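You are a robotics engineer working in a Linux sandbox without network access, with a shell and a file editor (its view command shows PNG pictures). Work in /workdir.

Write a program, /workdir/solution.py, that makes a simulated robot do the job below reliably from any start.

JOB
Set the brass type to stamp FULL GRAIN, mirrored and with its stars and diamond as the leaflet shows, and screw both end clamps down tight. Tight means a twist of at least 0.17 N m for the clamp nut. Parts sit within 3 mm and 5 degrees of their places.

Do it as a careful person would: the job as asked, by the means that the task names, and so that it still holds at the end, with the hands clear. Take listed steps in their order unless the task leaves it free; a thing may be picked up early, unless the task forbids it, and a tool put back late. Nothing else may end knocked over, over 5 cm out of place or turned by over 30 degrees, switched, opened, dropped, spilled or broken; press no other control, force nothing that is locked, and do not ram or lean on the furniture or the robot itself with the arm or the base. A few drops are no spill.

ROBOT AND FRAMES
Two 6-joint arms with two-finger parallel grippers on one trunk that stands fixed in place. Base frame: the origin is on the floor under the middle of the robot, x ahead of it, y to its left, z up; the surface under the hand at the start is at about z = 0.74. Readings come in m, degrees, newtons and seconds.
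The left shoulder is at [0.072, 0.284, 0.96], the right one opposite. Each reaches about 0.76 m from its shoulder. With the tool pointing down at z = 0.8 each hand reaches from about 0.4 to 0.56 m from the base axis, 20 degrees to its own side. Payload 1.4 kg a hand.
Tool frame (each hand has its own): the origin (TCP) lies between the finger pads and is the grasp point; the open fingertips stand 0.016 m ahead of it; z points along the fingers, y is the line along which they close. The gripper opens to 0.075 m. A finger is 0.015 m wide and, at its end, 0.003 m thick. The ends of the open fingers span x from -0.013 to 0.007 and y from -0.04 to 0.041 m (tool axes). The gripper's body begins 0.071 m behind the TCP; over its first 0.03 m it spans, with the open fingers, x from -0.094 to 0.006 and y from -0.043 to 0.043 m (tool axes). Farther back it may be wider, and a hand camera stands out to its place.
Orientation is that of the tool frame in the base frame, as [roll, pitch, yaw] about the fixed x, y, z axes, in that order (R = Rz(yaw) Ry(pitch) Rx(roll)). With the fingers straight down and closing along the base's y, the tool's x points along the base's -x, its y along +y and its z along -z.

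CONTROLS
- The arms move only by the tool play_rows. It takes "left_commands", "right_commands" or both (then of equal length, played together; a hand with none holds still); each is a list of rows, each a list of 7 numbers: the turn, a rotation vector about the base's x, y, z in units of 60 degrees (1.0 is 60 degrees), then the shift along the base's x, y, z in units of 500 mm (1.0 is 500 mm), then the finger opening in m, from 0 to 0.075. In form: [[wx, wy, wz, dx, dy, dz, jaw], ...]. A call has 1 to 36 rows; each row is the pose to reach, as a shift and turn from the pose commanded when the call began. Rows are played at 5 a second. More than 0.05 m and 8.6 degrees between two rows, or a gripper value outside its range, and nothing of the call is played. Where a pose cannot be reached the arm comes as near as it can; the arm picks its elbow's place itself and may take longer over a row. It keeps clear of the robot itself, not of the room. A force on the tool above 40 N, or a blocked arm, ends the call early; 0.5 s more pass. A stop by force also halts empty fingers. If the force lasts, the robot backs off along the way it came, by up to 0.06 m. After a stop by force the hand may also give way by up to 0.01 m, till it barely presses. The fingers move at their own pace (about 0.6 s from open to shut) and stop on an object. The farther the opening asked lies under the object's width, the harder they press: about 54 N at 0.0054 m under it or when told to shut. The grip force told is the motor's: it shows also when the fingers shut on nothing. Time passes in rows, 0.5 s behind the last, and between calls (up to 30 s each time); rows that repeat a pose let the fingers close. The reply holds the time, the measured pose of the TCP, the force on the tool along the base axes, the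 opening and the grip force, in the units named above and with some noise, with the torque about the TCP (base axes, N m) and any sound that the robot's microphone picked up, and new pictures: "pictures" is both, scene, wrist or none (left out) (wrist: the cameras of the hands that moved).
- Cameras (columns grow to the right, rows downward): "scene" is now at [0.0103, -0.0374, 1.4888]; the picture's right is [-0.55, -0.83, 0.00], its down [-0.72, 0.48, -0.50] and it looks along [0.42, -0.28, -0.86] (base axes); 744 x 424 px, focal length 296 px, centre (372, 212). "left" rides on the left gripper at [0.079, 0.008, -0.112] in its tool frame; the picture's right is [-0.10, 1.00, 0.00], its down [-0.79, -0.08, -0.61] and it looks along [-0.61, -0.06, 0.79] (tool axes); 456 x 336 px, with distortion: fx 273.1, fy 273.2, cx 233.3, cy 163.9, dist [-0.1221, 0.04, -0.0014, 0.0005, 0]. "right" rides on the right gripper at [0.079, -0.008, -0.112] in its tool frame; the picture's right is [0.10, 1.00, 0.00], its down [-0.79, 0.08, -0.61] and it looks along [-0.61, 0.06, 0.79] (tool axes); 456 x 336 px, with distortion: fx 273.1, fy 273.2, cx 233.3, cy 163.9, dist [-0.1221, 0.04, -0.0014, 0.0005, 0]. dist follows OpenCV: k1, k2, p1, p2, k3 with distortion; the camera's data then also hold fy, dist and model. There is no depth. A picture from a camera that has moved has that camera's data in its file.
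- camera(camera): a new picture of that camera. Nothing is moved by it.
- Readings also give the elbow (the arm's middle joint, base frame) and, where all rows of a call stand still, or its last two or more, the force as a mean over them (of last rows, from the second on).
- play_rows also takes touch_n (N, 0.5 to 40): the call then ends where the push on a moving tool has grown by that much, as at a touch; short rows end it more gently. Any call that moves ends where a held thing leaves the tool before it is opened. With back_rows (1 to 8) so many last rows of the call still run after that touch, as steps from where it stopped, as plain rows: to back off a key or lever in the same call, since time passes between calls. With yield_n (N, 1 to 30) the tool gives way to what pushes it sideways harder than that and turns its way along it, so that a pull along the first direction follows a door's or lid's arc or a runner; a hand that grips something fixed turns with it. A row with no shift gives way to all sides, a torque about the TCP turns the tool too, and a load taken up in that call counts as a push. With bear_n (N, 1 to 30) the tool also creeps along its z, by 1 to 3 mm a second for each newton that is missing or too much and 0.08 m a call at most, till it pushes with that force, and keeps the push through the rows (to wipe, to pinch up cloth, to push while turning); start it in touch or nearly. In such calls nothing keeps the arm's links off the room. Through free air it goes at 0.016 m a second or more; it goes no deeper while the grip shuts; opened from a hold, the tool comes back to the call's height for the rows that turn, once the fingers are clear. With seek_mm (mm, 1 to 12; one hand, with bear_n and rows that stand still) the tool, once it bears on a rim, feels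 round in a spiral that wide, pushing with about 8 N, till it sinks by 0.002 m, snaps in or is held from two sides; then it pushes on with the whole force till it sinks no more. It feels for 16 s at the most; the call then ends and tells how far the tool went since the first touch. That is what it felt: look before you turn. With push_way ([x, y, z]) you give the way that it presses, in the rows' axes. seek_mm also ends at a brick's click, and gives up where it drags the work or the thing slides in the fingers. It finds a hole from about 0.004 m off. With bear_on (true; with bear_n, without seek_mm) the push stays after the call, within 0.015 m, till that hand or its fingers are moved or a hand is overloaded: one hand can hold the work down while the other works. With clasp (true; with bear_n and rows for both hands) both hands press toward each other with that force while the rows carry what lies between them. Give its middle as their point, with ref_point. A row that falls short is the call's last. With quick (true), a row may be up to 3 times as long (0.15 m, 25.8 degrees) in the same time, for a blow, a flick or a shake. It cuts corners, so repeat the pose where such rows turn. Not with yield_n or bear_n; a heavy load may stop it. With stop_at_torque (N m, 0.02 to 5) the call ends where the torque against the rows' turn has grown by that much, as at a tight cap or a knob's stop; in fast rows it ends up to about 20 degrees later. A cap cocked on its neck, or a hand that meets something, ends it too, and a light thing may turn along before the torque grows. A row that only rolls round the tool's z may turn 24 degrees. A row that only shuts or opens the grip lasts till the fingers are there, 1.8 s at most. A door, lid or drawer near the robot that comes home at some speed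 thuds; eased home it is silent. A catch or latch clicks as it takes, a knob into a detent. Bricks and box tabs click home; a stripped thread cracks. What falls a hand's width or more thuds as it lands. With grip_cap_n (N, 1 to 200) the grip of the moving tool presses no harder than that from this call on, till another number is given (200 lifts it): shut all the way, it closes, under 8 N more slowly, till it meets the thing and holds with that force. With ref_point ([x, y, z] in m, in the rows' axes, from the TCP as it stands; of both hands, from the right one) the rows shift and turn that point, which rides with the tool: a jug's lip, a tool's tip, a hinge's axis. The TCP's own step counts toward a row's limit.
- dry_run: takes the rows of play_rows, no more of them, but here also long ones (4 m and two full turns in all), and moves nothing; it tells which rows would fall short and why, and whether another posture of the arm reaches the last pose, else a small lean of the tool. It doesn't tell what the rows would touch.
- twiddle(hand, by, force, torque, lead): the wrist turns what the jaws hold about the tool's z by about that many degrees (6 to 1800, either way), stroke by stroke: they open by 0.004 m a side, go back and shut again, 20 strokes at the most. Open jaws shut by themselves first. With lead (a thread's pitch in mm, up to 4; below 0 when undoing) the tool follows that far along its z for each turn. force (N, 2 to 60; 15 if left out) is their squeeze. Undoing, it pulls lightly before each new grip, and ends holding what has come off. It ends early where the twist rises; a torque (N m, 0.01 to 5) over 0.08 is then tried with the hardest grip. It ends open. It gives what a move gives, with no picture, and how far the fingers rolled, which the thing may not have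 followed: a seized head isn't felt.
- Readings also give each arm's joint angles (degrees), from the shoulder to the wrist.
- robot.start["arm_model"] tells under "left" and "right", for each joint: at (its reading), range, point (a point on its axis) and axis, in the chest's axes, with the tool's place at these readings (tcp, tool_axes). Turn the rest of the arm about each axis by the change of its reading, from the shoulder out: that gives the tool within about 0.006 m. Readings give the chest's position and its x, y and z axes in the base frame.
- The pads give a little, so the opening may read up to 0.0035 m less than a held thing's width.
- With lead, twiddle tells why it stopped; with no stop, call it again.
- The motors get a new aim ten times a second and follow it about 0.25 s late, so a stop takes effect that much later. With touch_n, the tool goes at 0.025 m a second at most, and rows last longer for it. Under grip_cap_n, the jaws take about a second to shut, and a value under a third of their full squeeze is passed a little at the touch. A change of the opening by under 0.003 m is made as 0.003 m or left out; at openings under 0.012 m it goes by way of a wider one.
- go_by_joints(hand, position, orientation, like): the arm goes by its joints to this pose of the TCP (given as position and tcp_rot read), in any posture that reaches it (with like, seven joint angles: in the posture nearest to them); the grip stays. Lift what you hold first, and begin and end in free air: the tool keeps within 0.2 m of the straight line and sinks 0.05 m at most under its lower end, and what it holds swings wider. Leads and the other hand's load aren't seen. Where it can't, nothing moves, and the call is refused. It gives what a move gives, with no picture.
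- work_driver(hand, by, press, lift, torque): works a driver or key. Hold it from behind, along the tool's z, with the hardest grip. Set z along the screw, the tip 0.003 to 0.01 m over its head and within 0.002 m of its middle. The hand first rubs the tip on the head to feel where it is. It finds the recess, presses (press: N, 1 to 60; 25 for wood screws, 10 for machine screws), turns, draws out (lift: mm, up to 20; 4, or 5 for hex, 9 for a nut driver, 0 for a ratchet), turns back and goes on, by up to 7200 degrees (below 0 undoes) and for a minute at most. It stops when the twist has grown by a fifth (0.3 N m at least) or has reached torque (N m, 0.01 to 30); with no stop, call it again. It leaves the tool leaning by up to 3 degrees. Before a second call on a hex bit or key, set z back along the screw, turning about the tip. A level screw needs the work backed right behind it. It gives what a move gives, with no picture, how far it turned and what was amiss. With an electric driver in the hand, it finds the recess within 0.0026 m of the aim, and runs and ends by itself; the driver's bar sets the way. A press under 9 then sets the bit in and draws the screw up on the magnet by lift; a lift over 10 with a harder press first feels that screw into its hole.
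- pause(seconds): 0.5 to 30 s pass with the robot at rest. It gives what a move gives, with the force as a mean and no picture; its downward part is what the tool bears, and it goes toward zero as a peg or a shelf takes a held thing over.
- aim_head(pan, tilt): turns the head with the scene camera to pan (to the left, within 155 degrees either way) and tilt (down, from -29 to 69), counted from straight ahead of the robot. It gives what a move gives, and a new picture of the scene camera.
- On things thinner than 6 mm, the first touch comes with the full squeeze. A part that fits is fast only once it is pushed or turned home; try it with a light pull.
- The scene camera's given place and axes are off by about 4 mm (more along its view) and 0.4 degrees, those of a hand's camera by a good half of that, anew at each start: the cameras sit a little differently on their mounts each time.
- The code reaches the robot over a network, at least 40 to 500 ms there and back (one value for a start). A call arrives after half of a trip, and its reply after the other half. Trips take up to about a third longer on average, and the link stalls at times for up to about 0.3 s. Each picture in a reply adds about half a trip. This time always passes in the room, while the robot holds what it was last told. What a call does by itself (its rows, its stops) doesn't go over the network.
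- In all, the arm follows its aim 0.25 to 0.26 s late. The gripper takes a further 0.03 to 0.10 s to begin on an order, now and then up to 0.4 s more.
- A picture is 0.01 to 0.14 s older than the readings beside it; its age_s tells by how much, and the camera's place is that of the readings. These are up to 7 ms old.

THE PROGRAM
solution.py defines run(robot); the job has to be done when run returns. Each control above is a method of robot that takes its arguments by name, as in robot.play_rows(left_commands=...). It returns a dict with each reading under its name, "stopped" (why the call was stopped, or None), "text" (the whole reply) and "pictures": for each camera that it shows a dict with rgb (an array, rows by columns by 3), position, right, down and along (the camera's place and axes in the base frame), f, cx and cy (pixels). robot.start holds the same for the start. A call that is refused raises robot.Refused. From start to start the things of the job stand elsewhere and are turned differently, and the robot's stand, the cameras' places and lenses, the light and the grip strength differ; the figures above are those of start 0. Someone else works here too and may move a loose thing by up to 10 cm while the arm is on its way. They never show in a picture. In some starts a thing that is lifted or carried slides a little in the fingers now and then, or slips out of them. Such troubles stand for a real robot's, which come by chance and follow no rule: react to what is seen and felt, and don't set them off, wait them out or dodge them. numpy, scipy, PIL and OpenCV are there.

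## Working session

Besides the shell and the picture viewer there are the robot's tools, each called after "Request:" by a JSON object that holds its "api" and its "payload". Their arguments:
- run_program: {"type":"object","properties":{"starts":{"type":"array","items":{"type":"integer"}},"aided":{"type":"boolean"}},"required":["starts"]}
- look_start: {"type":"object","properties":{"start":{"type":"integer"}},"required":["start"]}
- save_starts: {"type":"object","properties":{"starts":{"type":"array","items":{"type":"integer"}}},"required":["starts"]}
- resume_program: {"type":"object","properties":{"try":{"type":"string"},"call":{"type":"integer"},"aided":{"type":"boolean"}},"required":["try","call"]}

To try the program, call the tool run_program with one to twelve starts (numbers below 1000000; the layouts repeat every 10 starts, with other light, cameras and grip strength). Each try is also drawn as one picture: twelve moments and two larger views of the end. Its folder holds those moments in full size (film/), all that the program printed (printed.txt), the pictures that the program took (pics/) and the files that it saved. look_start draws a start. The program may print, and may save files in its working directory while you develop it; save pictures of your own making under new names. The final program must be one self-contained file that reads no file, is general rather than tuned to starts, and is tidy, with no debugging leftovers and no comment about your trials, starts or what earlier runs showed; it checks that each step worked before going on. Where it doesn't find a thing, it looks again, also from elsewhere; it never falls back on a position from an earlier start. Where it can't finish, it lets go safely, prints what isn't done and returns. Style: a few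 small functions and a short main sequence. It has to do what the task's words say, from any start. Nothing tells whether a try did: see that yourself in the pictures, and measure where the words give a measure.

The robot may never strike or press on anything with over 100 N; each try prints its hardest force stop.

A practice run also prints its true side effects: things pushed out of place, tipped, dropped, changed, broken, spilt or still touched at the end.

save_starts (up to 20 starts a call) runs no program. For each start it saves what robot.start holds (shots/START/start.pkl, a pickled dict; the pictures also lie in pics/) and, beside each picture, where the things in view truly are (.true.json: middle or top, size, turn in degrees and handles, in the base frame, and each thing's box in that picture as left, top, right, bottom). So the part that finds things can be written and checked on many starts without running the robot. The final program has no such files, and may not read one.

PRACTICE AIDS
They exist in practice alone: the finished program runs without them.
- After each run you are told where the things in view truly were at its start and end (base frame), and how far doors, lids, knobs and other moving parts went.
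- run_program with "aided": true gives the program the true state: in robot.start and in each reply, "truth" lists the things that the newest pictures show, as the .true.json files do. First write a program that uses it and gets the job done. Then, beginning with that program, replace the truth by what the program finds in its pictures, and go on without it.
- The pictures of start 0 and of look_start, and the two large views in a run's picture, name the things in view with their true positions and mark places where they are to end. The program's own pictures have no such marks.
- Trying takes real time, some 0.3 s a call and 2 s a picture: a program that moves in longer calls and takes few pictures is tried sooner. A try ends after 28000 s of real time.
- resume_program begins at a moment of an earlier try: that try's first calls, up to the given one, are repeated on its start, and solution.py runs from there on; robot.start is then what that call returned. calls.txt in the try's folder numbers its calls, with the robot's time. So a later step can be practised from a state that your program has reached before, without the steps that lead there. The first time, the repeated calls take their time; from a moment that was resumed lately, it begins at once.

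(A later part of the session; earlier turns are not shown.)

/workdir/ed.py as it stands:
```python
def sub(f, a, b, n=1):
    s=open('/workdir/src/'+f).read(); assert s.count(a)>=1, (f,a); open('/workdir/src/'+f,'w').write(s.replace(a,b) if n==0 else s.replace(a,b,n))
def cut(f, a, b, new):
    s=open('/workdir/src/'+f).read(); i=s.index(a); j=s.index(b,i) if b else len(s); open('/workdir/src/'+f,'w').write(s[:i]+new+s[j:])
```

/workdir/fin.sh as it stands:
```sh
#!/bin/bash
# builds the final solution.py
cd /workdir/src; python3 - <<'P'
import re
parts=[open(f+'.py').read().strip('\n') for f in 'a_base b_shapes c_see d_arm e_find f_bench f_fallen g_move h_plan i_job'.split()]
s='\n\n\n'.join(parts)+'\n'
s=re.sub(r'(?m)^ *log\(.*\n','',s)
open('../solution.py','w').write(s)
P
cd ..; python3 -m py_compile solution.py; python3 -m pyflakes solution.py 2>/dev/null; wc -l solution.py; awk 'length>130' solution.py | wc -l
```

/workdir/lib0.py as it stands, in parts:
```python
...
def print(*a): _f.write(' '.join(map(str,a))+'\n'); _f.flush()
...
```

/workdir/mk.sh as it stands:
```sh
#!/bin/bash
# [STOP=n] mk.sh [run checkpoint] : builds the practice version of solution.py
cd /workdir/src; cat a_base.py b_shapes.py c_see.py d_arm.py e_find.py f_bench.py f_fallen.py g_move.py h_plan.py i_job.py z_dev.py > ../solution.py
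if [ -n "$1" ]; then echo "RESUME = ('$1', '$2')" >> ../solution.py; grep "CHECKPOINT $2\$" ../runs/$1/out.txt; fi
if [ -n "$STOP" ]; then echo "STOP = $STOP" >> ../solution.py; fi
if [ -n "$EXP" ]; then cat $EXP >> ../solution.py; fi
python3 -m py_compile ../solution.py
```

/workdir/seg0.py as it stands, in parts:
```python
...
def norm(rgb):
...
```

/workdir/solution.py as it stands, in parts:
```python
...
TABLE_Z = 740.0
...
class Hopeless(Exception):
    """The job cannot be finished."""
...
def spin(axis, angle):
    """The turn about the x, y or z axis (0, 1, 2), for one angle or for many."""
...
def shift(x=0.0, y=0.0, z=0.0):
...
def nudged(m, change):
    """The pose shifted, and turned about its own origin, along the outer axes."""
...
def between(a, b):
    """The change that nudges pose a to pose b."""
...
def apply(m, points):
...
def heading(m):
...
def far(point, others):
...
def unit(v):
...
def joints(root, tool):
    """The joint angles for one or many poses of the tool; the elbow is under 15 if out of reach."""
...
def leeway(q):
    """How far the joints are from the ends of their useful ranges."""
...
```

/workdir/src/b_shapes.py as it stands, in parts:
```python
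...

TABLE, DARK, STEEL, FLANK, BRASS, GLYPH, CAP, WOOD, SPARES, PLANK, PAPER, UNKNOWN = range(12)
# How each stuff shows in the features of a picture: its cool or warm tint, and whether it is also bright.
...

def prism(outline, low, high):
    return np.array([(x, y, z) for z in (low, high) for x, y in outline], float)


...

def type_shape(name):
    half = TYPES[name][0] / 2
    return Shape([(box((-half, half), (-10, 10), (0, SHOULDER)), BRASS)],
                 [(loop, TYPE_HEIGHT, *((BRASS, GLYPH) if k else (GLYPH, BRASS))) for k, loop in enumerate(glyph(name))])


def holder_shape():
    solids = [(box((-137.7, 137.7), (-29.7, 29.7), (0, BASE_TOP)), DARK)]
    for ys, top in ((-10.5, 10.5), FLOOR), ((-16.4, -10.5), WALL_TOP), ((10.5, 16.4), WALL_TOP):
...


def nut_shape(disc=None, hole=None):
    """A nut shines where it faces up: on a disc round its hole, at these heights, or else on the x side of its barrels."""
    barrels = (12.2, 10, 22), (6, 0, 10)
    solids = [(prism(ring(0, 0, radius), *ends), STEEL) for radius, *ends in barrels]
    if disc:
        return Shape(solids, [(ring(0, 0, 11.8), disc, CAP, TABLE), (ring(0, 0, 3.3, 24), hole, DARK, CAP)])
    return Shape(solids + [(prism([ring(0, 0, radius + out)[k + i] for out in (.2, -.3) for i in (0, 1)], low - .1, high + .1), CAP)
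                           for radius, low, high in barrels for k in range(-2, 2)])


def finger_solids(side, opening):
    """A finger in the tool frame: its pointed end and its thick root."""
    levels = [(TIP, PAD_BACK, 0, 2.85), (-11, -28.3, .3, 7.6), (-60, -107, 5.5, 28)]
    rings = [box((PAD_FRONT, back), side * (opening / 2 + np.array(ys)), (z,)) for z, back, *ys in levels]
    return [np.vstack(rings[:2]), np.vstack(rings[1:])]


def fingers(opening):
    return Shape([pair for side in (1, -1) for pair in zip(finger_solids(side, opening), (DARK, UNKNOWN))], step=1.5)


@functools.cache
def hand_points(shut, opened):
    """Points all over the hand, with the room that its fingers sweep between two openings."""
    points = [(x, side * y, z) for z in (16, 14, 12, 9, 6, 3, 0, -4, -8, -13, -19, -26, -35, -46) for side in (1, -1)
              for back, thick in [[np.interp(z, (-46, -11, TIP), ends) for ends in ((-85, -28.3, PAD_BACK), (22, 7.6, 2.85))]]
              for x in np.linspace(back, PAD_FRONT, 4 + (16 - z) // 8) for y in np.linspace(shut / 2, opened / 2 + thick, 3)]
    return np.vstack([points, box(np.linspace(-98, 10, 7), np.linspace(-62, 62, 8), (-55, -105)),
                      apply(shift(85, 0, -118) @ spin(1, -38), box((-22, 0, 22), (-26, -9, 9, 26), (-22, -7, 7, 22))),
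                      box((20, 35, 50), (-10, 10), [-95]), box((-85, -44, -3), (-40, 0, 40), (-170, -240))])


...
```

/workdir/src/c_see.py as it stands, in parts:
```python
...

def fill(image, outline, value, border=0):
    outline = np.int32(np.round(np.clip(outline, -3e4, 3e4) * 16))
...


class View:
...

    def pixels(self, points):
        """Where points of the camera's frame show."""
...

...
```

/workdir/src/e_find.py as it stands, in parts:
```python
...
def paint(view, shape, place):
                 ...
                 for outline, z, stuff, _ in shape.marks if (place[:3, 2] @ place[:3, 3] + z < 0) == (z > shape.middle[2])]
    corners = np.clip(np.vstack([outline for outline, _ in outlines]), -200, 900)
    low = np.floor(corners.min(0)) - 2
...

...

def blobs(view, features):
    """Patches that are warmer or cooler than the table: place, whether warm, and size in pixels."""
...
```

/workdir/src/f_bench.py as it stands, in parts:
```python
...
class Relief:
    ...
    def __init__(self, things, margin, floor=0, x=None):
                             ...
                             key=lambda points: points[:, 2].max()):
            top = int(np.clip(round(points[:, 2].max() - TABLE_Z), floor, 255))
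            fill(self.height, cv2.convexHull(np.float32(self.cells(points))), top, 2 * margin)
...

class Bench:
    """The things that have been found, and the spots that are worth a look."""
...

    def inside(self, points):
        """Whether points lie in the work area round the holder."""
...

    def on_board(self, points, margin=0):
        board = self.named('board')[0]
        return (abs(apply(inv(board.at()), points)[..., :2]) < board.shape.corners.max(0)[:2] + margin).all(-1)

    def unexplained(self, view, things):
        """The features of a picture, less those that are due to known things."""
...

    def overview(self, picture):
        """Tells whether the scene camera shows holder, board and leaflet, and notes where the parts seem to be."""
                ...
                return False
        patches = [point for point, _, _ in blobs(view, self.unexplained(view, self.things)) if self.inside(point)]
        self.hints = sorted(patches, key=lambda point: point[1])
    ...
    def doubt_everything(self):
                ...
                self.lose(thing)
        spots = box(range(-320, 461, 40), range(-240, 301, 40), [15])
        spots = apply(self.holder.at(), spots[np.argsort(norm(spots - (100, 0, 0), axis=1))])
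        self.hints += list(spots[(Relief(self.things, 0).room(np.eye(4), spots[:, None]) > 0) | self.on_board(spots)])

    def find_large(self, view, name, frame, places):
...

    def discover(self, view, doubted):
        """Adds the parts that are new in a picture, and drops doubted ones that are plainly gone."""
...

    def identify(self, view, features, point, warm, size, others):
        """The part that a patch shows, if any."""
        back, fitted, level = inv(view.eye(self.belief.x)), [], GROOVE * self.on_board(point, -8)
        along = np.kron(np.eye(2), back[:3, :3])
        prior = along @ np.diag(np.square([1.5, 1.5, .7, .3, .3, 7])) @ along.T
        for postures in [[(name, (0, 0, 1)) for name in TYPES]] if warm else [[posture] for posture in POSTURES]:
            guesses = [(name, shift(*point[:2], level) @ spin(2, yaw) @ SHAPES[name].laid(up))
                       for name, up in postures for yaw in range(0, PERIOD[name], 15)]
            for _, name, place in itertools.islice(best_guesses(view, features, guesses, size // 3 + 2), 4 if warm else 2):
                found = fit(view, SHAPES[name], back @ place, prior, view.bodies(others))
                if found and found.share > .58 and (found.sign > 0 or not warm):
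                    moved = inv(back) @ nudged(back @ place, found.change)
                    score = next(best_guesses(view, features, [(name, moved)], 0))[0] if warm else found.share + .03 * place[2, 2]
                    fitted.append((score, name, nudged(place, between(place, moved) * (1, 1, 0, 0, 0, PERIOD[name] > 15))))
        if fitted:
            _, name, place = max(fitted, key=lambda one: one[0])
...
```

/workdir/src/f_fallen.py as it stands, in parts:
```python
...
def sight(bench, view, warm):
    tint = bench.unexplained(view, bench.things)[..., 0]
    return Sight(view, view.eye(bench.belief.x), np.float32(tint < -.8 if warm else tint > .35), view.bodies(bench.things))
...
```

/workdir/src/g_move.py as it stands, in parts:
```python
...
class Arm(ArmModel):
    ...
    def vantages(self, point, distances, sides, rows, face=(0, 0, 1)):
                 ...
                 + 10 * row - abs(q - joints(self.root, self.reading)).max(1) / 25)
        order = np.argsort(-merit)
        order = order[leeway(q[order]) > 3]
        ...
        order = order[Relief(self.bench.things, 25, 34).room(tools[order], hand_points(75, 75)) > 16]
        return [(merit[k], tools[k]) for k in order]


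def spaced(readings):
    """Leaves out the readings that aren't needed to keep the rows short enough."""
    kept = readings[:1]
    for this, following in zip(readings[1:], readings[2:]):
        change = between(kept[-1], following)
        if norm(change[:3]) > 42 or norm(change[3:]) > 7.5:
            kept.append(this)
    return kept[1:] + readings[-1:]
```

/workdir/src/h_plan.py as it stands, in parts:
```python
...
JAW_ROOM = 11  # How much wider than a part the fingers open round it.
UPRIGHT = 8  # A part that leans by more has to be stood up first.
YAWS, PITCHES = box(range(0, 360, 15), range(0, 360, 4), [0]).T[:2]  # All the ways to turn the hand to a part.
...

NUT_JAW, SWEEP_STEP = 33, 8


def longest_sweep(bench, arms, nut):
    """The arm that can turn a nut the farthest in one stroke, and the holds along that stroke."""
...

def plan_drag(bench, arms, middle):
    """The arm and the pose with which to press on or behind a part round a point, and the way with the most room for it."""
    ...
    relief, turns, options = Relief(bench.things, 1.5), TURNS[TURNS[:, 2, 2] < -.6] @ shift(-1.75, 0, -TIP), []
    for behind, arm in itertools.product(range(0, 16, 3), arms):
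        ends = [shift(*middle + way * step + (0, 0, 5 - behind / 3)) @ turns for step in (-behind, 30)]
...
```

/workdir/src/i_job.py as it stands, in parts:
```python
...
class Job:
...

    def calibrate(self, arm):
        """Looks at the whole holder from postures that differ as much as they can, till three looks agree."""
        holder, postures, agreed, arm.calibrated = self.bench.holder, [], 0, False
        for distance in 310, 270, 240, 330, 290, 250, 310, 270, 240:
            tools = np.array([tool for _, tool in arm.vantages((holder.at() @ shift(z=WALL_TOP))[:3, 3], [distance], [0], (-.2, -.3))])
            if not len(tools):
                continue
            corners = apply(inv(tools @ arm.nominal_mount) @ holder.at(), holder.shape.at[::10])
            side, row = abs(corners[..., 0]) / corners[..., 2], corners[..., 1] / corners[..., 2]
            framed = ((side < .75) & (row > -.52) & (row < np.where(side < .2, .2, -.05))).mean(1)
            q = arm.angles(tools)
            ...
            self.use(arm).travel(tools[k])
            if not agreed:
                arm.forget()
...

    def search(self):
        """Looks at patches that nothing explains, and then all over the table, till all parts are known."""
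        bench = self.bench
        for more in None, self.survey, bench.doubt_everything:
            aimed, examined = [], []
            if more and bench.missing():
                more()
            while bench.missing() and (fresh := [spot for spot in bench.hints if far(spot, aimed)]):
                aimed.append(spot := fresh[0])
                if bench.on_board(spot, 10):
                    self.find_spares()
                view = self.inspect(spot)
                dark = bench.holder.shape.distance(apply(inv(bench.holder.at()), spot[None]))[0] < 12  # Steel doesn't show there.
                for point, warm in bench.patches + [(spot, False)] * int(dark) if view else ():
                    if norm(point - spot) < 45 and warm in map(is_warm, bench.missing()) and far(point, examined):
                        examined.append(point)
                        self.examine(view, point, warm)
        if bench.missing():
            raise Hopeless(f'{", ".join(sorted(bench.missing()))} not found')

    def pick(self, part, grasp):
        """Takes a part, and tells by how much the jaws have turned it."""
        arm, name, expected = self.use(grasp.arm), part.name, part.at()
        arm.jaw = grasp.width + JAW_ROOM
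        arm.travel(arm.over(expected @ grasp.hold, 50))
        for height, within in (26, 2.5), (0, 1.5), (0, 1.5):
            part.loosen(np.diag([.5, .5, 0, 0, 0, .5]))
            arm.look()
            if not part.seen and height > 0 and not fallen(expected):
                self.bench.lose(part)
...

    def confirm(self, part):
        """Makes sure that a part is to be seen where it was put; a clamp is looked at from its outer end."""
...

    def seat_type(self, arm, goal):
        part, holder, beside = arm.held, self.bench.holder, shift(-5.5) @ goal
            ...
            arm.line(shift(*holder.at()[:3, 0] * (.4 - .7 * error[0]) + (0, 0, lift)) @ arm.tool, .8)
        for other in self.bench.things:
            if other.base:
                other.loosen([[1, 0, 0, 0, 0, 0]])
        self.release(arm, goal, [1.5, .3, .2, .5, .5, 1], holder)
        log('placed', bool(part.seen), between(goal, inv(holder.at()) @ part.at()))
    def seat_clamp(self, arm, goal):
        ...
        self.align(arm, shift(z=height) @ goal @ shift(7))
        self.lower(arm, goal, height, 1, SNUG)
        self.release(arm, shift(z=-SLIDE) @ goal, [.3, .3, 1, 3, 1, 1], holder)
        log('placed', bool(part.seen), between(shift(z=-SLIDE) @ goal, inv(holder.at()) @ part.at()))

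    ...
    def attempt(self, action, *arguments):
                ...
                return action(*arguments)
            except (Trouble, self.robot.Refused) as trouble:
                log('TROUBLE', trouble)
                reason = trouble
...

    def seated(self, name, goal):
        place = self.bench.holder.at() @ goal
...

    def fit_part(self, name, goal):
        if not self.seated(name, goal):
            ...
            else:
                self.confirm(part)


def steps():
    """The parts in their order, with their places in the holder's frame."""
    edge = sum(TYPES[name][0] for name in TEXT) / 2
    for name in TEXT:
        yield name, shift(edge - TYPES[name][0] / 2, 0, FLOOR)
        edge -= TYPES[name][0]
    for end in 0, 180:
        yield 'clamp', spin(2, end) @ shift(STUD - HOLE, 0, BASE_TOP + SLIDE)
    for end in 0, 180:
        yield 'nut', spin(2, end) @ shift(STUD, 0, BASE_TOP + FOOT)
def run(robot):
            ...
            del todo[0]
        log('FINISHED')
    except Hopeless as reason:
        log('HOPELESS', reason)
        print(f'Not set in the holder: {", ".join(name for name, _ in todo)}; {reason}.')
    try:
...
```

```bash
cd /workdir; ./fin.sh; awk 'length>120 {print FILENAME": "FNR": "length}' solution.py | wc -l; cd src; for f in a_base b_shapes c_see d_arm e_find f_bench f_fallen g_move h_plan i_job; do awk 'length>120 && !/^ *log\(/ {print FILENAME":"FNR": "$0}' $f.py; done; python3 -c "import pyflakes" ; python3 -c "import pycodestyle"
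```

```text
1751 solution.py
13
62
b_shapes.py:5: LOOKS = np.float32([(0, 0), (1, 0), (.3, 0), (.4, 0), (-1, 0), (-1, 1.5), (.9, 1), (-1, .3), (-1, .3), (0, 0), (.8, 0), (0, 0)])
b_shapes.py:9:                      (DARK, CAP): (.4, .4, .4), (TABLE, CAP): (-3, 0, 3.4), (STEEL, CAP): (-3, 0, 3.4), (WOOD, TABLE): (-.8, 0, 1.7),
b_shapes.py:29:     """Convex solids (corners, stuff), held by the first, and level outlines on them (outline, height, stuff inside, outside)."""
b_shapes.py:72:         turn = spin(1, -np.degrees(np.arctan2(np.hypot(*up[:2]), up[2]))) @ spin(2, -np.degrees(np.arctan2(up[1], up[0])))
b_shapes.py:120:                  [(loop, TYPE_HEIGHT, *((BRASS, GLYPH) if k else (GLYPH, BRASS))) for k, loop in enumerate(glyph(name))])
b_shapes.py:129:     return Shape(solids, [(ring(x, y, 3.5, 8), BASE_TOP + 1, STEEL, DARK) for x in (-68, 68) for y in (-24, 24)], step=3)
b_shapes.py:133:     """A nut shines where it faces up: on a disc round its hole, at these heights, or else on the x side of its barrels."""
b_shapes.py:138:     return Shape(solids + [(prism([ring(0, 0, radius + out)[k + i] for out in (.2, -.3) for i in (0, 1)], low - .1, high + .1), CAP)
b_shapes.py:157:               for back, thick in [[np.interp(z, (-46, -11, TIP), ends) for ends in ((-85, -28.3, PAD_BACK), (22, 7.6, 2.85))]]
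b_shapes.py:158:               for x in np.linspace(back, PAD_FRONT, 4 + (16 - z) // 8) for y in np.linspace(shut / 2, opened / 2 + thick, 3)]
b_shapes.py:173: SHAPES['board'] = Shape([(box((-82, 82), (-85, 85), (0, 13)), WOOD), (box((-73, 73), (-76, 76), (13, 32)), SPARES)], step=5)
b_shapes.py:175: SHAPES['leaflet'] = Shape([(box((-212, 212), (y, y + 19), (-3, 0)), PAPER if y < 80 else UNKNOWN) for y in range(0, 300, 19)],
b_shapes.py:177:                               ((-77, -24), (180, 207)), ((22, 80), (182, 204)), ((-64, 14), (74, 85)), ((88, 168), (57, 69)))], step=8)
b_shapes.py:180:     ((-900, -385), (-120, 130), (0, 80)), ((-900, -385), (130, 600), (0, 255)), ((570, 900), (-600, 600), (0, 255)))], step=500)
b_shapes.py:182: PERIOD = dict.fromkeys(SHAPES, 360) | dict.fromkeys(['star', 'diamond', *'INO'], 180) | {'nut': 15, 'upturned nut': 15}  # Of the symmetry.
b_shapes.py:185:             ('upturned clamp', (-28, 0, -46)), ('nut', (0, 0, 1)), ('lying nut', (1, 0, 0)), ('upturned nut', (0, 0, -1))]
c_see.py:101:         brass = cv2.morphologyEx(np.clip(6 - 7 * ratio / np.median(ratio[warm]), 0, 1), cv2.MORPH_CLOSE, np.ones((3, 3)))
c_see.py:165:     """The edges of a shape that show well: pixels, normals, colour weights, how they move with the pose, which are marks."""
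c_see.py:196:     return steps[k + 1] + np.clip((before - after) / np.minimum(before - 2 * peak + after, -1e-9), -1, 1) / 4, peaks[rows, k]
e_find.py:4:     """Fits a thing to the picture and updates the belief. Tells how well it fits: False if not at all, None if it is hidden."""
e_find.py:41:     """Whether a clamp on the dark holder hides the foot of the last type, but not its head; None if the picture doesn't tell."""
e_find.py:55:     solids = sorted(zip((apply(place, solid) for solid in shape.solids), shape.stuff), key=lambda s: -norm(s[0].mean(0)))
e_find.py:58:                  for outline, z, stuff, _ in shape.marks if (place[:3, 2] @ place[:3, 3] + z < 0) == (z > shape.middle[2])]
e_find.py:89:         _, _, stats, middles = cv2.connectedComponentsWithStats(cv2.morphologyEx(np.uint8(mask), cv2.MORPH_OPEN, np.ones((3, 3))))
f_bench.py:8:         for points in sorted((apply(thing.at(x), solid) for thing in things if not thing.arm for solid in thing.shape.solids),
f_bench.py:54:         warm, cool = (view.cover(view.bodies([thing for thing in things if thing.shape.shows(way)]), 3) for way in (-1, 1))
f_bench.py:55:         features = view.brass_among(view.cover(view.bodies([thing for thing in things if PLANK in thing.shape.stuff]), 5))
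f_bench.py:64:             self.holder = self.find_large(view, 'holder', shift(z=TABLE_Z), box((380, 500), range(-420, 421, 140), range(-150, -29, 10)))
f_bench.py:78:         for thing in [thing for name in TYPES if len(self.named(name)) > PARTS.count(name) for thing in self.named(name)]:
f_bench.py:90:         guesses = [(name, frame @ shift(x, y) @ spin(2, yaw) @ spin(0, 58 * (name == 'leaflet'))) for x, y, yaw in places]
f_bench.py:140:         parts = [apply(thing.at(), thing.shape.middle) for thing in self.things if thing.name in PARTS and not thing.arm]
f_bench.py:141:         self.hints = [point for point, _ in self.patches if far(point, parts)] + [spot for spot in unseen if far(spot, parts)]
f_bench.py:161:                     same = [thing for thing in doubted if thing in self.things and norm((thing.at() - part.at())[:2, 3]) < 15]
f_bench.py:177:             for _, name, place in itertools.islice(best_guesses(view, features, guesses, size // 3 + 2), 4 if warm else 2):
f_bench.py:181:                     score = next(best_guesses(view, features, [(name, moved)], 0))[0] if warm else found.share + .03 * place[2, 2]
f_bench.py:182:                     fitted.append((score, name, nudged(place, between(place, moved) * (1, 1, 0, 0, 0, PERIOD[name] > 15))))
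f_bench.py:185:             part = Thing(self.belief, name.split()[-1], place, [8, 8, .1 + level / 5, .05, .05, 8 * (PERIOD[name] > 15)], SHAPES[name])
f_bench.py:187:             free = all(other.shape.distance(apply(inv(other.at()), points)).min() > -3 - level / 5 for other in others if not other.arm)
f_fallen.py:13:     return Sight(view, view.eye(bench.belief.x), np.float32(tint < -.8 if warm else tint > .35), view.bodies(bench.things))
f_fallen.py:19:     votes = sum(sample(cv2.GaussianBlur(tinted, (0, 0), 6), view.pixels(apply(inv(eye), points))) for view, eye, tinted, _ in sights)
f_fallen.py:24:     """Rays round a point, with +1 for those that have the tint and -1 for those that would have it if they met the part."""
f_fallen.py:31:     clear = view.shows(pixels) & (depth > centre[2]) & (LOOKS[stuff, 0] * LOOKS[shape.stuff[0], 0] <= 0) & (stuff != UNKNOWN)
f_fallen.py:41:         return sum(marks @ np.isfinite(shape.hits(apply(inv(place), eye), rays @ place[:3, :3]).min(1)) for eye, rays, marks in outlines)
f_fallen.py:45:         places = best + [nudged(best[k % len(best)], chance.normal(size=6) * step * (1, 1, 1, 4, 4, 4)) for k in range(200)]
g_move.py:89:         """The readings along the lowest clear way, by the joints, from over the hand to over a pose; None if there is none."""
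g_move.py:143:         merit = (np.minimum(leeway(q), 15) / 2 + 20 * np.minimum(273 * (sights @ face) / distance ** 2, 1.25) - 6 * abs(side)
h_plan.py:59:             ease[usable] = np.where(least > -6, np.minimum(least / 20, np.minimum(least / 4, .6)) - tools[usable, 2, 2] - 1.6 - .1 * arm.parked, -99)
h_plan.py:99:         if relief.room(shift(x, y, TABLE_Z), np.zeros((1, 3))) == 0 and all(norm(spot - (x, y)) > 60 for spot in chosen):
h_plan.py:114:         runs += [(len(sweep[run]) - 3 * arm.parked - abs(lean) / 2, arm, sweep[run]) for run, in find_objects(label(usable)[0])]
h_plan.py:123:     places = [shift(*spot) @ spin(2, yaw) @ lying for spot in free_spots(bench, bench.things) for yaw in range(0, 360, 30)]
h_plan.py:130:     """The next move of a part, if any: the grasp, where to, and whether that is one of its goals or a spot for a new grasp."""
h_plan.py:134:     loose, close = [Relief(others, margin) for margin in (2.5, 6)], [Relief(others, margin, floor, ideal) for margin in (.6, 2)]
h_plan.py:160:             goals = [shift(*spot) @ spin(2, yaw) @ one for spot in spots for yaw in range(0, 360, 30) for one in leaning]
h_plan.py:166:     """The arm and the pose with which to press on or behind a part round a point, and the way with the most room for it."""
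h_plan.py:170:     way = unit(paths[np.argmin(blocked + norm(paths[:, -1] - apply(holder, np.array([30, -110, 0])), axis=1) / 8), 0] - middle)
h_plan.py:175:             np.minimum(relief.room(end, hand_points(0, 0)), 0) + np.minimum(leeway(arm.angles(end)), 10) / 20 for end in ends)
i_job.py:34:             tools = np.array([tool for _, tool in arm.vantages((holder.at() @ shift(z=WALL_TOP))[:3, 3], [distance], [0], (-.2, -.3))])
i_job.py:41:             k = np.argmax(300 * framed + np.min([norm(q - old, axis=1) for old in postures] + [100 - np.arange(len(q))], 0))
i_job.py:76:         cover, place, name = max(((*fallen_pose(sights, name, middle), name) for name in names), key=lambda found: found[0])
i_job.py:87:         goals = [shift(*spot, TABLE_Z + 25) @ spin(2, yaw) for spot in free_spots(bench, bench.things)[:3] for yaw in range(0, 360, 30)]
i_job.py:144:                 dark = bench.holder.shape.distance(apply(inv(bench.holder.at()), spot[None]))[0] < 12  # Steel doesn't show there.
i_job.py:356:             move = plan_righting(bench, self.able, part) if fallen(part.at()) else plan(bench, self.able, part, goals, square, 41 * (name == 'clamp'))Traceback (most recent call last):
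  File "<string>", line 1, in <module>
    import pyflakes
ModuleNotFoundError: No module named 'pyflakes'
Traceback (most recent call last):
  File "<string>", line 1, in <module>
    import pycodestyle
ModuleNotFoundError: No module named 'pycodestyle'
```

```bash
cd /workdir; cp -r src old/src_063; python3 - <<'P'
from ed import *
f='b_shapes.py'
cut(f,'TABLE, DARK, STEEL','def prism','''TABLE, DARK, STEEL, FLANK, BRASS, GLYPH, CAP, WOOD, SPARES, PLANK, PAPER, UNKNOWN = STUFFS = range(12)


def stuff_looks():
    """How each stuff shows in the features of a picture: its cool or warm tint, and whether it is also bright."""
    looks = {DARK: (1, 0), STEEL: (.3, 0), FLANK: (.4, 0), BRASS: (-1, 0), GLYPH: (-1, 1.5), CAP: (.9, 1),
             WOOD: (-1, .3), SPARES: (-1, .3), PAPER: (.8, 0)}
    return np.float32([looks.get(stuff, (0, 0)) for stuff in STUFFS])


def stuff_contrasts():
    """For two stuffs, the weights of red, green and blue whose sum rises by about 1 from the one to the other."""
    pairs = {(BRASS, TABLE): (0, 0, 1), (BRASS, STEEL): (0, 0, 1.6), (BRASS, DARK): (-5, 0, 5),
             (BRASS, GLYPH): (0, 1, 0), (BRASS, FLANK): (-2, 0, 3), (BRASS, PAPER): (-2, 0, 2.6),
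             (BRASS, PLANK): (0, 0, 4), (DARK, TABLE): (1.1, .4, -.5), (DARK, STEEL): (.6, .6, .6),
             (DARK, CAP): (.4, .4, .4), (TABLE, CAP): (-3, 0, 3.4), (STEEL, CAP): (-3, 0, 3.4),
             (WOOD, TABLE): (-.8, 0, 1.7), (PLANK, TABLE): (-.8, 0, 1.7), (TABLE, PAPER): (-2.5, 0, 2.5)}
    contrasts = np.zeros((len(STUFFS), len(STUFFS), 3), np.float32)
    for (one, other), weights in pairs.items():
        contrasts[one, other], contrasts[other, one] = weights, np.negative(weights)
    return contrasts


LOOKS, CONTRAST = stuff_looks(), stuff_contrasts()


''')
sub(f,'''    """Convex solids (corners, stuff), held by the first, and level outlines on them (outline, height, stuff inside, outside)."""
''','''    """Convex solids (corners, stuff), of which the first is the one to grip, and level marks on them.

    A mark is an outline, its height, and the stuffs inside and outside it.
    """
''')
sub(f,'''        turn = spin(1, -np.degrees(np.arctan2(np.hypot(*up[:2]), up[2]))) @ spin(2, -np.degrees(np.arctan2(up[1], up[0])))
''','''        lean, side = np.degrees([np.arctan2(np.hypot(*up[:2]), up[2]), np.arctan2(up[1], up[0])])
        turn = spin(1, -lean) @ spin(2, -side)
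''')
cut(f,'def type_shape','def holder_shape','''def type_shape(name):
    half = TYPES[name][0] / 2
    outline, *holes = glyph(name)
    marks = [(outline, TYPE_HEIGHT, GLYPH, BRASS)] + [(hole, TYPE_HEIGHT, BRASS, GLYPH) for hole in holes]
    return Shape([(box((-half, half), (-10, 10), (0, SHOULDER)), BRASS)], marks)


''')
sub(f,'''    return Shape(solids, [(ring(x, y, 3.5, 8), BASE_TOP + 1, STEEL, DARK) for x in (-68, 68) for y in (-24, 24)], step=3)
''','''    screws = [(ring(x, y, 3.5, 8), BASE_TOP + 1, STEEL, DARK) for x in (-68, 68) for y in (-24, 24)]
    return Shape(solids, screws, step=3)
''')
cut(f,'def nut_shape','def finger_solids','''def nut_shape(disc=None, hole=None):
    """A nut shines where it faces up: on a disc round its hole, at these heights, or else on its x side."""
    barrels = (12.2, 10, 22), (6, 0, 10)
    solids = [(prism(ring(0, 0, radius), *ends), STEEL) for radius, *ends in barrels]
    if disc:
        return Shape(solids, [(ring(0, 0, 11.8), disc, CAP, TABLE), (ring(0, 0, 3.3, 24), hole, DARK, CAP)])
    for (radius, low, high), k in itertools.product(barrels, range(-2, 2)):
        strip = [ring(0, 0, radius + out)[k + i] for out in (.2, -.3) for i in (0, 1)]
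        solids.append((prism(strip, low - .1, high + .1), CAP))
    return Shape(solids)


def lump_shape():
    """A part of which only the middle is known."""
    shape = Shape([(prism(ring(0, 0, 15, 24), -5, 2), UNKNOWN), (box((-1, 1), (-1, 1), (-25, 0)), UNKNOWN)])
    shape.corners = box(range(-45, 46, 15), range(-45, 46, 15), (-40, 2))  # How far it may stick out when carried.
    return shape


def leaflet_shape():
    strips = [(box((-212, 212), (y, y + 19), (-3, 0)), PAPER if y < 80 else UNKNOWN) for y in range(0, 300, 19)]
    drawings = ((-77, -24), (180, 207)), ((22, 80), (182, 204)), ((-64, 14), (74, 85)), ((88, 168), (57, 69))
    return Shape(strips, [(box(xs, ys, [0])[[0, 1, 3, 2], :2], 0, BRASS, PAPER) for xs, ys in drawings], step=8)


def obstacle(*blocks):
    return Shape([(box(*sides), UNKNOWN) for sides in blocks], step=500)


''')
cut(f,'    points = [(x, side * y, z)','    return np.vstack([points, box','''    points = []
    for z, side in itertools.product((16, 14, 12, 9, 6, 3, 0, -4, -8, -13, -19, -26, -35, -46), (1, -1)):
        back, thick = (np.interp(z, (-46, -11, TIP), ends) for ends in ((-85, -28.3, PAD_BACK), (22, 7.6, 2.85)))
        across = side * np.linspace(shut / 2, opened / 2 + thick, 3)
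        points.append(box(np.linspace(back, PAD_FRONT, 4 + (16 - z) // 8), across, [z]))
''')
cut(f,'    return np.vstack([points, box',None,'''    body = box(np.linspace(-98, 10, 7), np.linspace(-62, 62, 8), (-55, -105))
    camera = apply(shift(85, 0, -118) @ spin(1, -38), box((-22, 0, 22), (-26, -9, 9, 26), (-22, -7, 7, 22)))
    bracket, wrist = box((20, 35, 50), (-10, 10), [-95]), box((-85, -44, -3), (-40, 0, 40), (-170, -240))
    return np.vstack([*points, body, camera, bracket, wrist])


CLAMP = [(box((-25, -21), (-11, 11), (FOOT, 34)), DARK), (box((-25, 25), (-11, 11), (0, FOOT)), DARK)]
BOARD = box((-82, 82), (-85, 85), (0, 13))
SHAPES = {name: type_shape(name) for name in TYPES} | {
    'holder': holder_shape(), 'clamp': Shape(CLAMP), 'upturned clamp': Shape(CLAMP[::-1]),
    'nut': nut_shape(22, 22), 'upturned nut': nut_shape(10, 0), 'lying nut': nut_shape(), 'lump': lump_shape(),
    'board': Shape([(BOARD, WOOD), (box((-73, 73), (-76, 76), (13, 32)), SPARES)], step=5),
    'bare board': Shape([(BOARD, PLANK)], step=5), 'leaflet': leaflet_shape(),
    'chest': obstacle(((-150, 162), (-420, 420), (0, 160))),
    'surroundings': obstacle(((-900, -385), (-120, 130), (0, 80)), ((-900, -385), (130, 600), (0, 255)),
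                             ((570, 900), (-600, 600), (0, 255)))}
PARTS = TEXT + ['clamp', 'nut'] * 2
# The turn after which a shape looks the same.
PERIOD = dict.fromkeys(SHAPES, 360) | dict.fromkeys(['star', 'diamond', *'INO'], 180) | {'nut': 15, 'upturned nut': 15}
# How clamps and nuts can come to rest: the shape that they show, and which direction of it points up.
POSTURES = [('clamp', (0, 0, 1)), ('clamp', (0, 1, 0)), ('clamp', (0, -1, 0)),
            ('upturned clamp', (1, 0, 0)), ('upturned clamp', (-28, 0, -46)),
            ('nut', (0, 0, 1)), ('lying nut', (1, 0, 0)), ('upturned nut', (0, 0, -1))]
''')

f='c_see.py'
cut(f,'        brass = cv2.morphologyEx(np.clip(6','    def pixels','''        brass = np.clip(6 - 7 * ratio / np.median(ratio[warm]), 0, 1)
        brass = opened(cv2.morphologyEx(brass, cv2.MORPH_CLOSE, np.ones((3, 3))), 7)
        return self.features * np.where(warm, brass, 1)[..., None]

''')
sub(f,'def fill(','''def opened(mask, size):
    """The mask without what is thinner than this size."""
    return cv2.morphologyEx(mask, cv2.MORPH_OPEN, np.ones((size, size)))


def fill(''')
sub(f,'"""The edges of a shape that show well: pixels, normals, colour weights, how they move with the pose, which are marks."""','"""The edges that show well: pixels, normals, colour weights, how they move with the pose, which are marks."""')
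sub(f,'''    return steps[k + 1] + np.clip((before - after) / np.minimum(before - 2 * peak + after, -1e-9), -1, 1) / 4, peaks[rows, k]
''','''    fraction = np.clip((before - after) / np.minimum(before - 2 * peak + after, -1e-9), -1, 1) / 4
    return steps[k + 1] + fraction, peaks[rows, k]
''')
sub('b_shapes.py','def hand_points(shut, opened):','def hand_points(narrow, wide):')
sub('b_shapes.py','np.linspace(shut / 2, opened / 2 + thick, 3)','np.linspace(narrow / 2, wide / 2 + thick, 3)')

f='e_find.py'
sub(f,'"""Fits a thing to the picture and updates the belief. Tells how well it fits: False if not at all, None if it is hidden."""','"""Fits a thing to the picture and updates the belief. Tells how well: False if not at all, None if hidden."""')
sub(f,'"""Whether a clamp on the dark holder hides the foot of the last type, but not its head; None if the picture doesn\'t tell."""','"""Whether a clamp hides the foot of the last type, but not its head; None if the picture doesn\'t tell."""')
cut(f,'    solids = sorted(zip(','    corners = np.clip','''    solids = [(apply(place, solid), stuff) for solid, stuff in zip(shape.solids, shape.stuff)]
    solids.sort(key=lambda solid: -norm(solid[0].mean(0)))
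    outlines = [(cv2.convexHull(np.float32(view.pixels(points)))[:, 0], stuff) for points, stuff in solids]
    for outline, z, stuff, _ in shape.marks:
        if (place[:3, 2] @ place[:3, 3] + z < 0) == (z > shape.middle[2]):
            outlines.append((view.pixels(apply(place, np.c_[outline, np.full(len(outline), z)])), stuff))
''')
sub(f,'cv2.morphologyEx(np.uint8(mask), cv2.MORPH_OPEN, np.ones((3, 3)))','opened(np.uint8(mask), 3)')

f='f_bench.py'
cut(f,'        for points in sorted((apply','            top = int','''        solids = [apply(thing.at(x), solid) for thing in things if not thing.arm for solid in thing.shape.solids]
        for points in sorted(solids, key=lambda points: points[:, 2].max()):
''')
cut(f,'    def on_board(','    def overview','''    def on_board(self, points, margin=0):
        points = apply(inv(self.named('board')[0].at()), points)
        return (abs(points[..., :2]) < BOARD.max(0)[:2] + margin).all(-1)

''')
sub(f,'class Bench:','''def unexplained(view, things):
    """The features of a picture, less those that are due to these things."""
    bodies = view.bodies(things)
    warm, cool = (view.cover([body for body in bodies if body[0].shows(tint)], 3) for tint in (-1, 1))
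    features = view.brass_among(view.cover([body for body in bodies if PLANK in body[0].stuff], 5))
    return features * (view.free & ~np.where(features[..., 0] < 0, warm, cool))[..., None]


class Bench:''')
sub(f,'self.unexplained(','unexplained(',0)
sub('f_fallen.py','bench.unexplained(','unexplained(',0)
sub(f,'''            self.holder = self.find_large(view, 'holder', shift(z=TABLE_Z), box((380, 500), range(-420, 421, 140), range(-150, -29, 10)))
''','''            places = box((380, 500), range(-420, 421, 140), range(-150, -29, 10))
            self.holder = self.find_large(view, 'holder', shift(z=TABLE_Z), places)
''')
cut(f,'        for thing in [thing for name in TYPES if','        spots = box(range(-320','''        surplus = [thing for name in TYPES if len(self.named(name)) > PARTS.count(name) for thing in self.named(name)]
        for thing in surplus:
            if not thing.base and not self.on_board(thing.at()[:3, 3]):
                self.lose(thing)
''')
sub(f,'''        self.hints += list(spots[(Relief(self.things, 0).room(np.eye(4), spots[:, None]) > 0) | self.on_board(spots)])
''','''        bare = Relief(self.things, 0).room(np.eye(4), spots[:, None]) > 0
        self.hints += list(spots[bare | self.on_board(spots)])
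''')
sub(f,'''        guesses = [(name, frame @ shift(x, y) @ spin(2, yaw) @ spin(0, 58 * (name == 'leaflet'))) for x, y, yaw in places]
''','''        lean = spin(0, 58 if name == 'leaflet' else 0)
        guesses = [(name, frame @ shift(x, y) @ spin(2, yaw) @ lean) for x, y, yaw in places]
''')
cut(f,'        parts = [apply(thing.at(), thing.shape.middle)','    def discover','''        parts = [apply(part.at(), part.shape.middle) for part in self.things if part.name in PARTS and not part.arm]
        self.hints = [spot for spot in [point for point, _ in self.patches] + unseen if far(spot, parts)]

''')
sub(f,'''                    same = [thing for thing in doubted if thing in self.things and norm((thing.at() - part.at())[:2, 3]) < 15]
''','''                    same = [old for old in doubted if old in self.things and norm((old.at() - part.at())[:2, 3]) < 15]
''')
cut(f,'    def identify(',None,'''    def identify(self, view, features, point, warm, size, others):
        """The part that a patch shows, if any."""
        level = GROOVE if self.on_board(point, -8) else 0
        fitted = list(candidates(view, features, shift(*point[:2], level), warm, size, others))
        if not fitted:
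            return None
        _, name, place = max(fitted, key=lambda one: one[0])
        sigma = [8, 8, .1 + level / 5, .05, .05, 8 * (PERIOD[name] > 15)]
        part, points = Thing(self.belief, name.split()[-1], place, sigma, SHAPES[name]), apply(place, SHAPES[name].at)
        gap = min(other.shape.distance(apply(inv(other.at()), points)).min() for other in others if not other.arm)
        plausible = gap > -3 - level / 5 and self.inside(place[:3, 3]) and self.in_view(view, part) > .9
        if plausible and locate(view, part, others, .7):
            part.seen, part.clarity = True, view.clarity(point)
            return part
''')
sub('e_find.py','def blobs(','''def candidates(view, features, spot, warm, size, others):
    """Scores, names and poses of the parts that fit a patch of some size, resting at a spot."""
    back = inv(view.eye(view.belief.x))
    along = np.kron(np.eye(2), back[:3, :3])
    prior = along @ np.diag(np.square([1.5, 1.5, .7, .3, .3, 7])) @ along.T
    for postures in [[(name, (0, 0, 1)) for name in TYPES]] if warm else [[posture] for posture in POSTURES]:
        guesses = [(name, spot @ spin(2, yaw) @ SHAPES[name].laid(up))
                   for name, up in postures for yaw in range(0, PERIOD[name], 15)]
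        for _, name, place in itertools.islice(best_guesses(view, features, guesses, size // 3 + 2), 4 if warm else 2):
            found = fit(view, SHAPES[name], back @ place, prior, view.bodies(others))
            if found and found.share > .58 and (found.sign > 0 or not warm):
                moved = inv(back) @ nudged(back @ place, found.change)
                likeness, *_ = next(best_guesses(view, features, [(name, moved)], 0))
                score = likeness if warm else found.share + .03 * place[2, 2]
                yield score, name, nudged(place, between(place, moved) * (1, 1, 0, 0, 0, PERIOD[name] > 15))


def blobs(''')

f='f_fallen.py'
sub(f,'''    return Sight(view, view.eye(bench.belief.x), np.float32(tint < -.8 if warm else tint > .35), view.bodies(bench.things))
''','''    tinted = np.float32(tint < -.8 if warm else tint > .35)
    return Sight(view, view.eye(bench.belief.x), tinted, view.bodies(bench.things))
''')
sub(f,'''view.pixels(apply(inv(eye), points))) for view, eye, tinted, _ in sights)''','''view.pixels(apply(inv(eye), points)))
                for view, eye, tinted, _ in sights)''')
sub(f,'"""Rays round a point, with +1 for those that have the tint and -1 for those that would have it if they met the part."""','"""Rays round a point, with +1 for those that have the part\'s tint and -1 for those that plainly lack it."""')
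sub(f,'''    clear = view.shows(pixels) & (depth > centre[2]) & (LOOKS[stuff, 0] * LOOKS[shape.stuff[0], 0] <= 0) & (stuff != UNKNOWN)
''','''    unlike = (LOOKS[stuff, 0] * LOOKS[shape.stuff[0], 0] <= 0) & (stuff != UNKNOWN)
    clear = view.shows(pixels) & (depth > centre[2]) & unlike
''')
sub(f,'''rays @ place[:3, :3]).min(1)) for eye, rays, marks in outlines)''','''rays @ place[:3, :3]).min(1))
                   for eye, rays, marks in outlines)
''')
sub(f,'''        places = best + [nudged(best[k % len(best)], chance.normal(size=6) * step * (1, 1, 1, 4, 4, 4)) for k in range(200)]
''','''        changes = chance.normal(size=(200, 6)) * step * (1, 1, 1, 4, 4, 4)
        places = best + list(map(nudged, itertools.cycle(best), changes))
''')

f='g_move.py'
sub(f,'"""The readings along the lowest clear way, by the joints, from over the hand to over a pose; None if there is none."""','"""The readings along the lowest clear way, by the joints, from over the hand to over a pose, if any."""')
cut(f,'        merit = (np.minimum(leeway(q), 15)','        order = np.argsort','''        clarity = np.minimum(273 * (sights @ face) / distance ** 2, 1.25)
        effort = abs(q - joints(self.root, self.reading)).max(1)
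        merit = np.minimum(leeway(q), 15) / 2 + 20 * clarity - 6 * abs(side) + 10 * row - effort / 25
''')

f='h_plan.py'
sub(f,'''            ease[usable] = np.where(least > -6, np.minimum(least / 20, np.minimum(least / 4, .6)) - tools[usable, 2, 2] - 1.6 - .1 * arm.parked, -99)
''','''            merit = np.minimum(least / 20, np.minimum(least / 4, .6)) - tools[usable, 2, 2] - 1.6 - .1 * arm.parked
            ease[usable] = np.where(least > -6, merit, -99)
''')
sub(f,'''        if relief.room(shift(x, y, TABLE_Z), np.zeros((1, 3))) == 0 and all(norm(spot - (x, y)) > 60 for spot in chosen):
''','''        bare = relief.room(shift(x, y, TABLE_Z), np.zeros((1, 3))) == 0
        if bare and all(norm(spot - (x, y)) > 60 for spot in chosen):
''')
sub(f,'''        runs += [(len(sweep[run]) - 3 * arm.parked - abs(lean) / 2, arm, sweep[run]) for run, in find_objects(label(usable)[0])]
''','''        for run, in find_objects(label(usable)[0]):
            runs.append((len(sweep[run]) - 3 * arm.parked - abs(lean) / 2, arm, sweep[run]))
''')
sub(f,'''    places = [shift(*spot) @ spin(2, yaw) @ lying for spot in free_spots(bench, bench.things) for yaw in range(0, 360, 30)]
''','''    places = [place @ lying for place in turned_round(free_spots(bench, bench.things))]
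''')
sub(f,'NUT_JAW, SWEEP_STEP = 33, 8\n\n\n','''def turned_round(spots):
    return [shift(*spot) @ spin(2, yaw) for spot in spots for yaw in range(0, 360, 30)]


''')
sub(f,'UPRIGHT = 8 ','NUT_JAW, SWEEP_STEP = 33, 8  # The opening round a nut on its stud, and the steps in which it is turned.\nUPRIGHT = 8 ')
sub(f,'"""The next move of a part, if any: the grasp, where to, and whether that is one of its goals or a spot for a new grasp."""','"""The next move of a part, if any: the grasp, where to, and whether that is a goal or a spot for a new grasp."""')
sub(f,'''    loose, close = [Relief(others, margin) for margin in (2.5, 6)], [Relief(others, margin, floor, ideal) for margin in (.6, 2)]
''','''    loose = [Relief(others, margin) for margin in (2.5, 6)]
    close = [Relief(others, margin, floor, ideal) for margin in (.6, 2)]
''')
sub(f,'''goals = [shift(*spot) @ spin(2, yaw) @ one for spot in spots for yaw in range(0, 360, 30) for one in leaning]''','''goals = [place @ one for place in turned_round(spots) for one in leaning]''')
cut(f,'def plan_drag','    for behind, arm','''def way_out(bench, middle):
    """The direction with the most room in which to draw a part from a point toward the front of the holder."""
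    holder = bench.holder.at()
    paths = middle + apply(spin(2, heading(holder) + np.arange(0, 360, 15)), box(range(5, 61, 5), [0], [0]))
    blocked = np.maximum(9 - Relief(bench.things, 6).room(np.eye(4), paths[:, :, None]), 0).sum(1)
    left = norm(paths[:, -1] - apply(holder, np.array([30, -110, 0])), axis=1)
    return unit(paths[np.argmin(blocked + left / 8), 0] - middle)


def plan_drag(bench, arms, middle):
    """The arm and the pose with which to press on or behind a part round a point, and the way to draw it."""
    way, relief, options = way_out(bench, middle), Relief(bench.things, 1.5), []
    turns = TURNS[TURNS[:, 2, 2] < -.6] @ shift(-1.75, 0, -TIP)
''')
sub(f,'''            np.minimum(relief.room(end, hand_points(0, 0)), 0) + np.minimum(leeway(arm.angles(end)), 10) / 20 for end in ends)''','''            np.minimum(relief.room(end, hand_points(0, 0)), 0) + np.minimum(leeway(arm.angles(end)), 10) / 20
            for end in ends)''')

f='i_job.py'
cut(f,'    def calibrate(self, arm):','            if not agreed:','''    def calibrate(self, arm):
        """Looks at the whole holder from postures that differ as much as they can, till three looks agree."""
        holder, postures, agreed, arm.calibrated = self.bench.holder, [], 0, False
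        for distance in 310, 270, 240, 330, 290, 250, 310, 270, 240:
            tool = arm.fresh_vantage(holder, distance, postures)
            if tool is None:
                continue
            postures.append(arm.angles(tool))
            self.use(arm).travel(tool)
''')
sub('g_move.py','''        return [(merit[k], tools[k]) for k in order]
''','''        return [(merit[k], tools[k]) for k in order]

    def fresh_vantage(self, holder, distance, postures):
        """The pose that frames the holder from a distance in a posture most unlike these, if there is any."""
        middle = (holder.at() @ shift(z=WALL_TOP))[:3, 3]
        tools = np.array([tool for _, tool in self.vantages(middle, [distance], [0], (-.2, -.3))])
        if not len(tools):
            return None
        corners = apply(inv(tools @ self.nominal_mount) @ holder.at(), holder.shape.at[::10])
        side, row = abs(corners[..., 0]) / corners[..., 2], corners[..., 1] / corners[..., 2]
        framed = ((side < .75) & (row > -.52) & (row < np.where(side < .2, .2, -.05))).mean(1)
        novelty = [norm(self.angles(tools) - old, axis=1) for old in postures] + [100 - np.arange(len(tools))]
        return tools[np.argmax(300 * framed + np.min(novelty, 0))]
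''')
sub(f,'''        cover, place, name = max(((*fallen_pose(sights, name, middle), name) for name in names), key=lambda found: found[0])
''','''        fitted = [(*fallen_pose(sights, name, middle), name) for name in names]
        cover, place, name = max(fitted, key=lambda one: one[0])
''')
sub(f,'''        goals = [shift(*spot, TABLE_Z + 25) @ spin(2, yaw) for spot in free_spots(bench, bench.things)[:3] for yaw in range(0, 360, 30)]
''','''        goals = [shift(z=TABLE_Z + 25) @ place for place in turned_round(free_spots(bench, bench.things)[:3])]
''')
cut(f,'    def search(self):','    def pick(','''    def search(self):
        """Looks at patches that nothing explains, and then all over the table, till all parts are known."""
        bench = self.bench
        for widen in None, self.survey, bench.doubt_everything:
            aimed, examined = [], []
            if widen and bench.missing():
                widen()
            while bench.missing() and (fresh := [spot for spot in bench.hints if far(spot, aimed)]):
                aimed.append(fresh[0])
                self.search_round(fresh[0], examined)
        if bench.missing():
            raise Hopeless(f'{", ".join(sorted(bench.missing()))} not found')

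    def search_round(self, spot, examined):
        """Looks at a spot, and more closely at the patches there that might be a missing part."""
        bench = self.bench
        if bench.on_board(spot, 10):
            self.find_spares()
        if not (view := self.inspect(spot)):
            return
        patches = list(bench.patches)
        if bench.holder.shape.distance(apply(inv(bench.holder.at()), spot[None]))[0] < 12:
            patches.append((spot, False))  # Steel doesn't stand out from the holder.
        for point, warm in patches:
            if norm(point - spot) < 45 and warm in map(is_warm, bench.missing()) and far(point, examined):
                examined.append(point)
                self.examine(view, point, warm)

''')
sub(f,'''            move = plan_righting(bench, self.able, part) if fallen(part.at()) else plan(bench, self.able, part, goals, square, 41 * (name == 'clamp'))
''','''            if fallen(part.at()):
                move = plan_righting(bench, self.able, part)
            else:
                move = plan(bench, self.able, part, goals, square, floor=41 if name == 'clamp' else 0)
''')
P
./fin.sh;  awk 'length>120' solution.py; ./mk.sh
cat > rp5.py <<'P'
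# rp5.py run : replays a whole run with the present program and compares the commands
import sys,pickle,os,types,numpy as np
run=sys.argv[1]; out=f'/workdir/rp_{run}'; os.makedirs(out,exist_ok=True)
m=types.ModuleType('S'); sys.modules['S']=m; exec(compile(open('/workdir/solution.py').read(),'/workdir/solution.py','exec'),m.__dict__)
m.cv2.setNumThreads(1); calls=pickle.load(open(f'/workdir/runs/{run}/calls.pkl','rb')); m.DEV['out']=out; m.DEV['pics']=False
keep=[]; _R=m.Recorder.__init__
def init(s,*a): _R(s,*a); keep.append(s)
m.Recorder.__init__=init
try: m.run(None,calls)
except SystemExit as e: print(e)
worst=0
for i,(a,b) in enumerate(zip(keep[0].calls,calls)):
    for k in a[1]:
        if k.endswith('commands'):
            d=abs(np.array(a[1][k])-np.array(b[1].get(k,0))).max() if np.shape(a[1][k])==np.shape(b[1].get(k)) else 9
            if d>1e-4 and worst<=1e-4: print('first difference at',i,d)
            worst=max(worst,d)
print(run,len(keep[0].calls),len(calls),'worst',worst)
P
nproc; for r in 4676 4343 4565; do OMP_NUM_THREADS=1 OPENBLAS_NUM_THREADS=1 python3 rp5.py 062_start$r > /tmp/rp$r.txt 2>&1 & done; wait; cat /tmp/rp4*.txt
```

```text
1851 solution.py
0
2
062_start4343 867 867 worst 0
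062_start4565 966 966 worst 0
062_start4676 953 953 worst 0
```

```bash
cd /workdir; python3 - <<'P'
from ed import *
f='i_job.py'
cut(f,'    def confirm(self, part):','    def seat_type','''    def sees(self, part):
        """Whether a part is to be seen where it was put; a clamp is looked at from its outer end."""
        for lean in 0, 30, -30:
            if not part.seen:
                side = part.at() @ spin(0, lean) @ spin(1, 55 * (part.name == 'clamp'))
                self.inspect(apply(part.at(), part.shape.solids[0].mean(0)), .9 * side[:3, 2])
        return part.seen

    def confirm(self, part):
        if not self.sees(part):
            self.bench.lose(part)
            raise Trouble(f'the {part.name} is not in its place')

''')
sub(f,'''        for other in self.bench.things:
            if other.base:
                other.loosen([[1, 0, 0, 0, 0, 0]])
''','''        self.bench.loosen_row()
''')
sub(f,'''        self.lower(arm, goal, height, 1, SNUG)
''','''        self.lower(arm, goal, height, 1, SNUG)
        self.bench.loosen_row()
''')
sub('f_bench.py','''    def inside(self''','''    def loosen_row(self):
        """Allows for the types in the holder having been pushed along."""
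        for thing in self.things:
            if thing.base and thing.name in TYPES:
                thing.loosen([[1, 0, 0, 0, 0, 0]])

    def inside(self''')
sub(f,'except (Trouble, self.robot.Refused) as trouble:','except (Trouble, self.robot.Refused, ValueError, cv2.error) as trouble:')
sub(f,"log('TROUBLE', trouble)","log('TROUBLE', repr(trouble) if isinstance(trouble, Trouble) else 'Error ' + traceback.format_exc()[-600:])")
cut(f,'    def seated(self','    def fit_part','''    def seated(self, name, goal, within=6.5):
        place = self.bench.holder.at() @ goal
        return [part for part in self.bench.named(name) if part.base and norm((part.at() - place)[:2, 3]) < within]

''')
sub(f,'''                self.confirm(part)


def steps''','''                self.confirm(part)

    def proofread(self):
        """Makes sure that every part is still in its place."""
        amiss = [name for name, goal in steps()
                 if not (any(map(self.sees, self.seated(name, goal))) and self.seated(name, goal, 3))]
        log('PROOF', amiss, [round(float((inv(self.bench.holder.at()) @ p.at() - g)[0, 3]), 1) for n, g in steps() for p in self.seated(n, g)])
        if amiss:
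            raise Hopeless(f'{", ".join(amiss)} not seen in place at the last look')


def steps''')
sub(f,"        log('FINISHED')","        job.attempt(job.proofread)\n        log('FINISHED')")
sub(f,'''print(f'Not set in the holder: {", ".join(name for name, _ in todo)}; {reason}.')''','''print(f'Not finished: {reason}. Still to be fitted: {[name for name, _ in todo]}.')''')
P
sed -i 's/TIGHT\\|Error/TIGHT\\|PROOF\\|Error/; s/\\|placed False\\|STOPPED//' ov.sh; ./mk.sh; cat ov.sh
```

```text
#!/bin/bash
# ov.sh run : short overview
for d in /workdir/runs/$1*; do echo "== $d"; grep -h 'TROUBLE\|FALLEN\|slid \|HOPELESS\|FINISHED\|TIGHT\|PROOF\|Error' $d/out.txt | grep -v 'torque\|twist' | cut -c1-${2:-130} | head -${3:-25}; done
```

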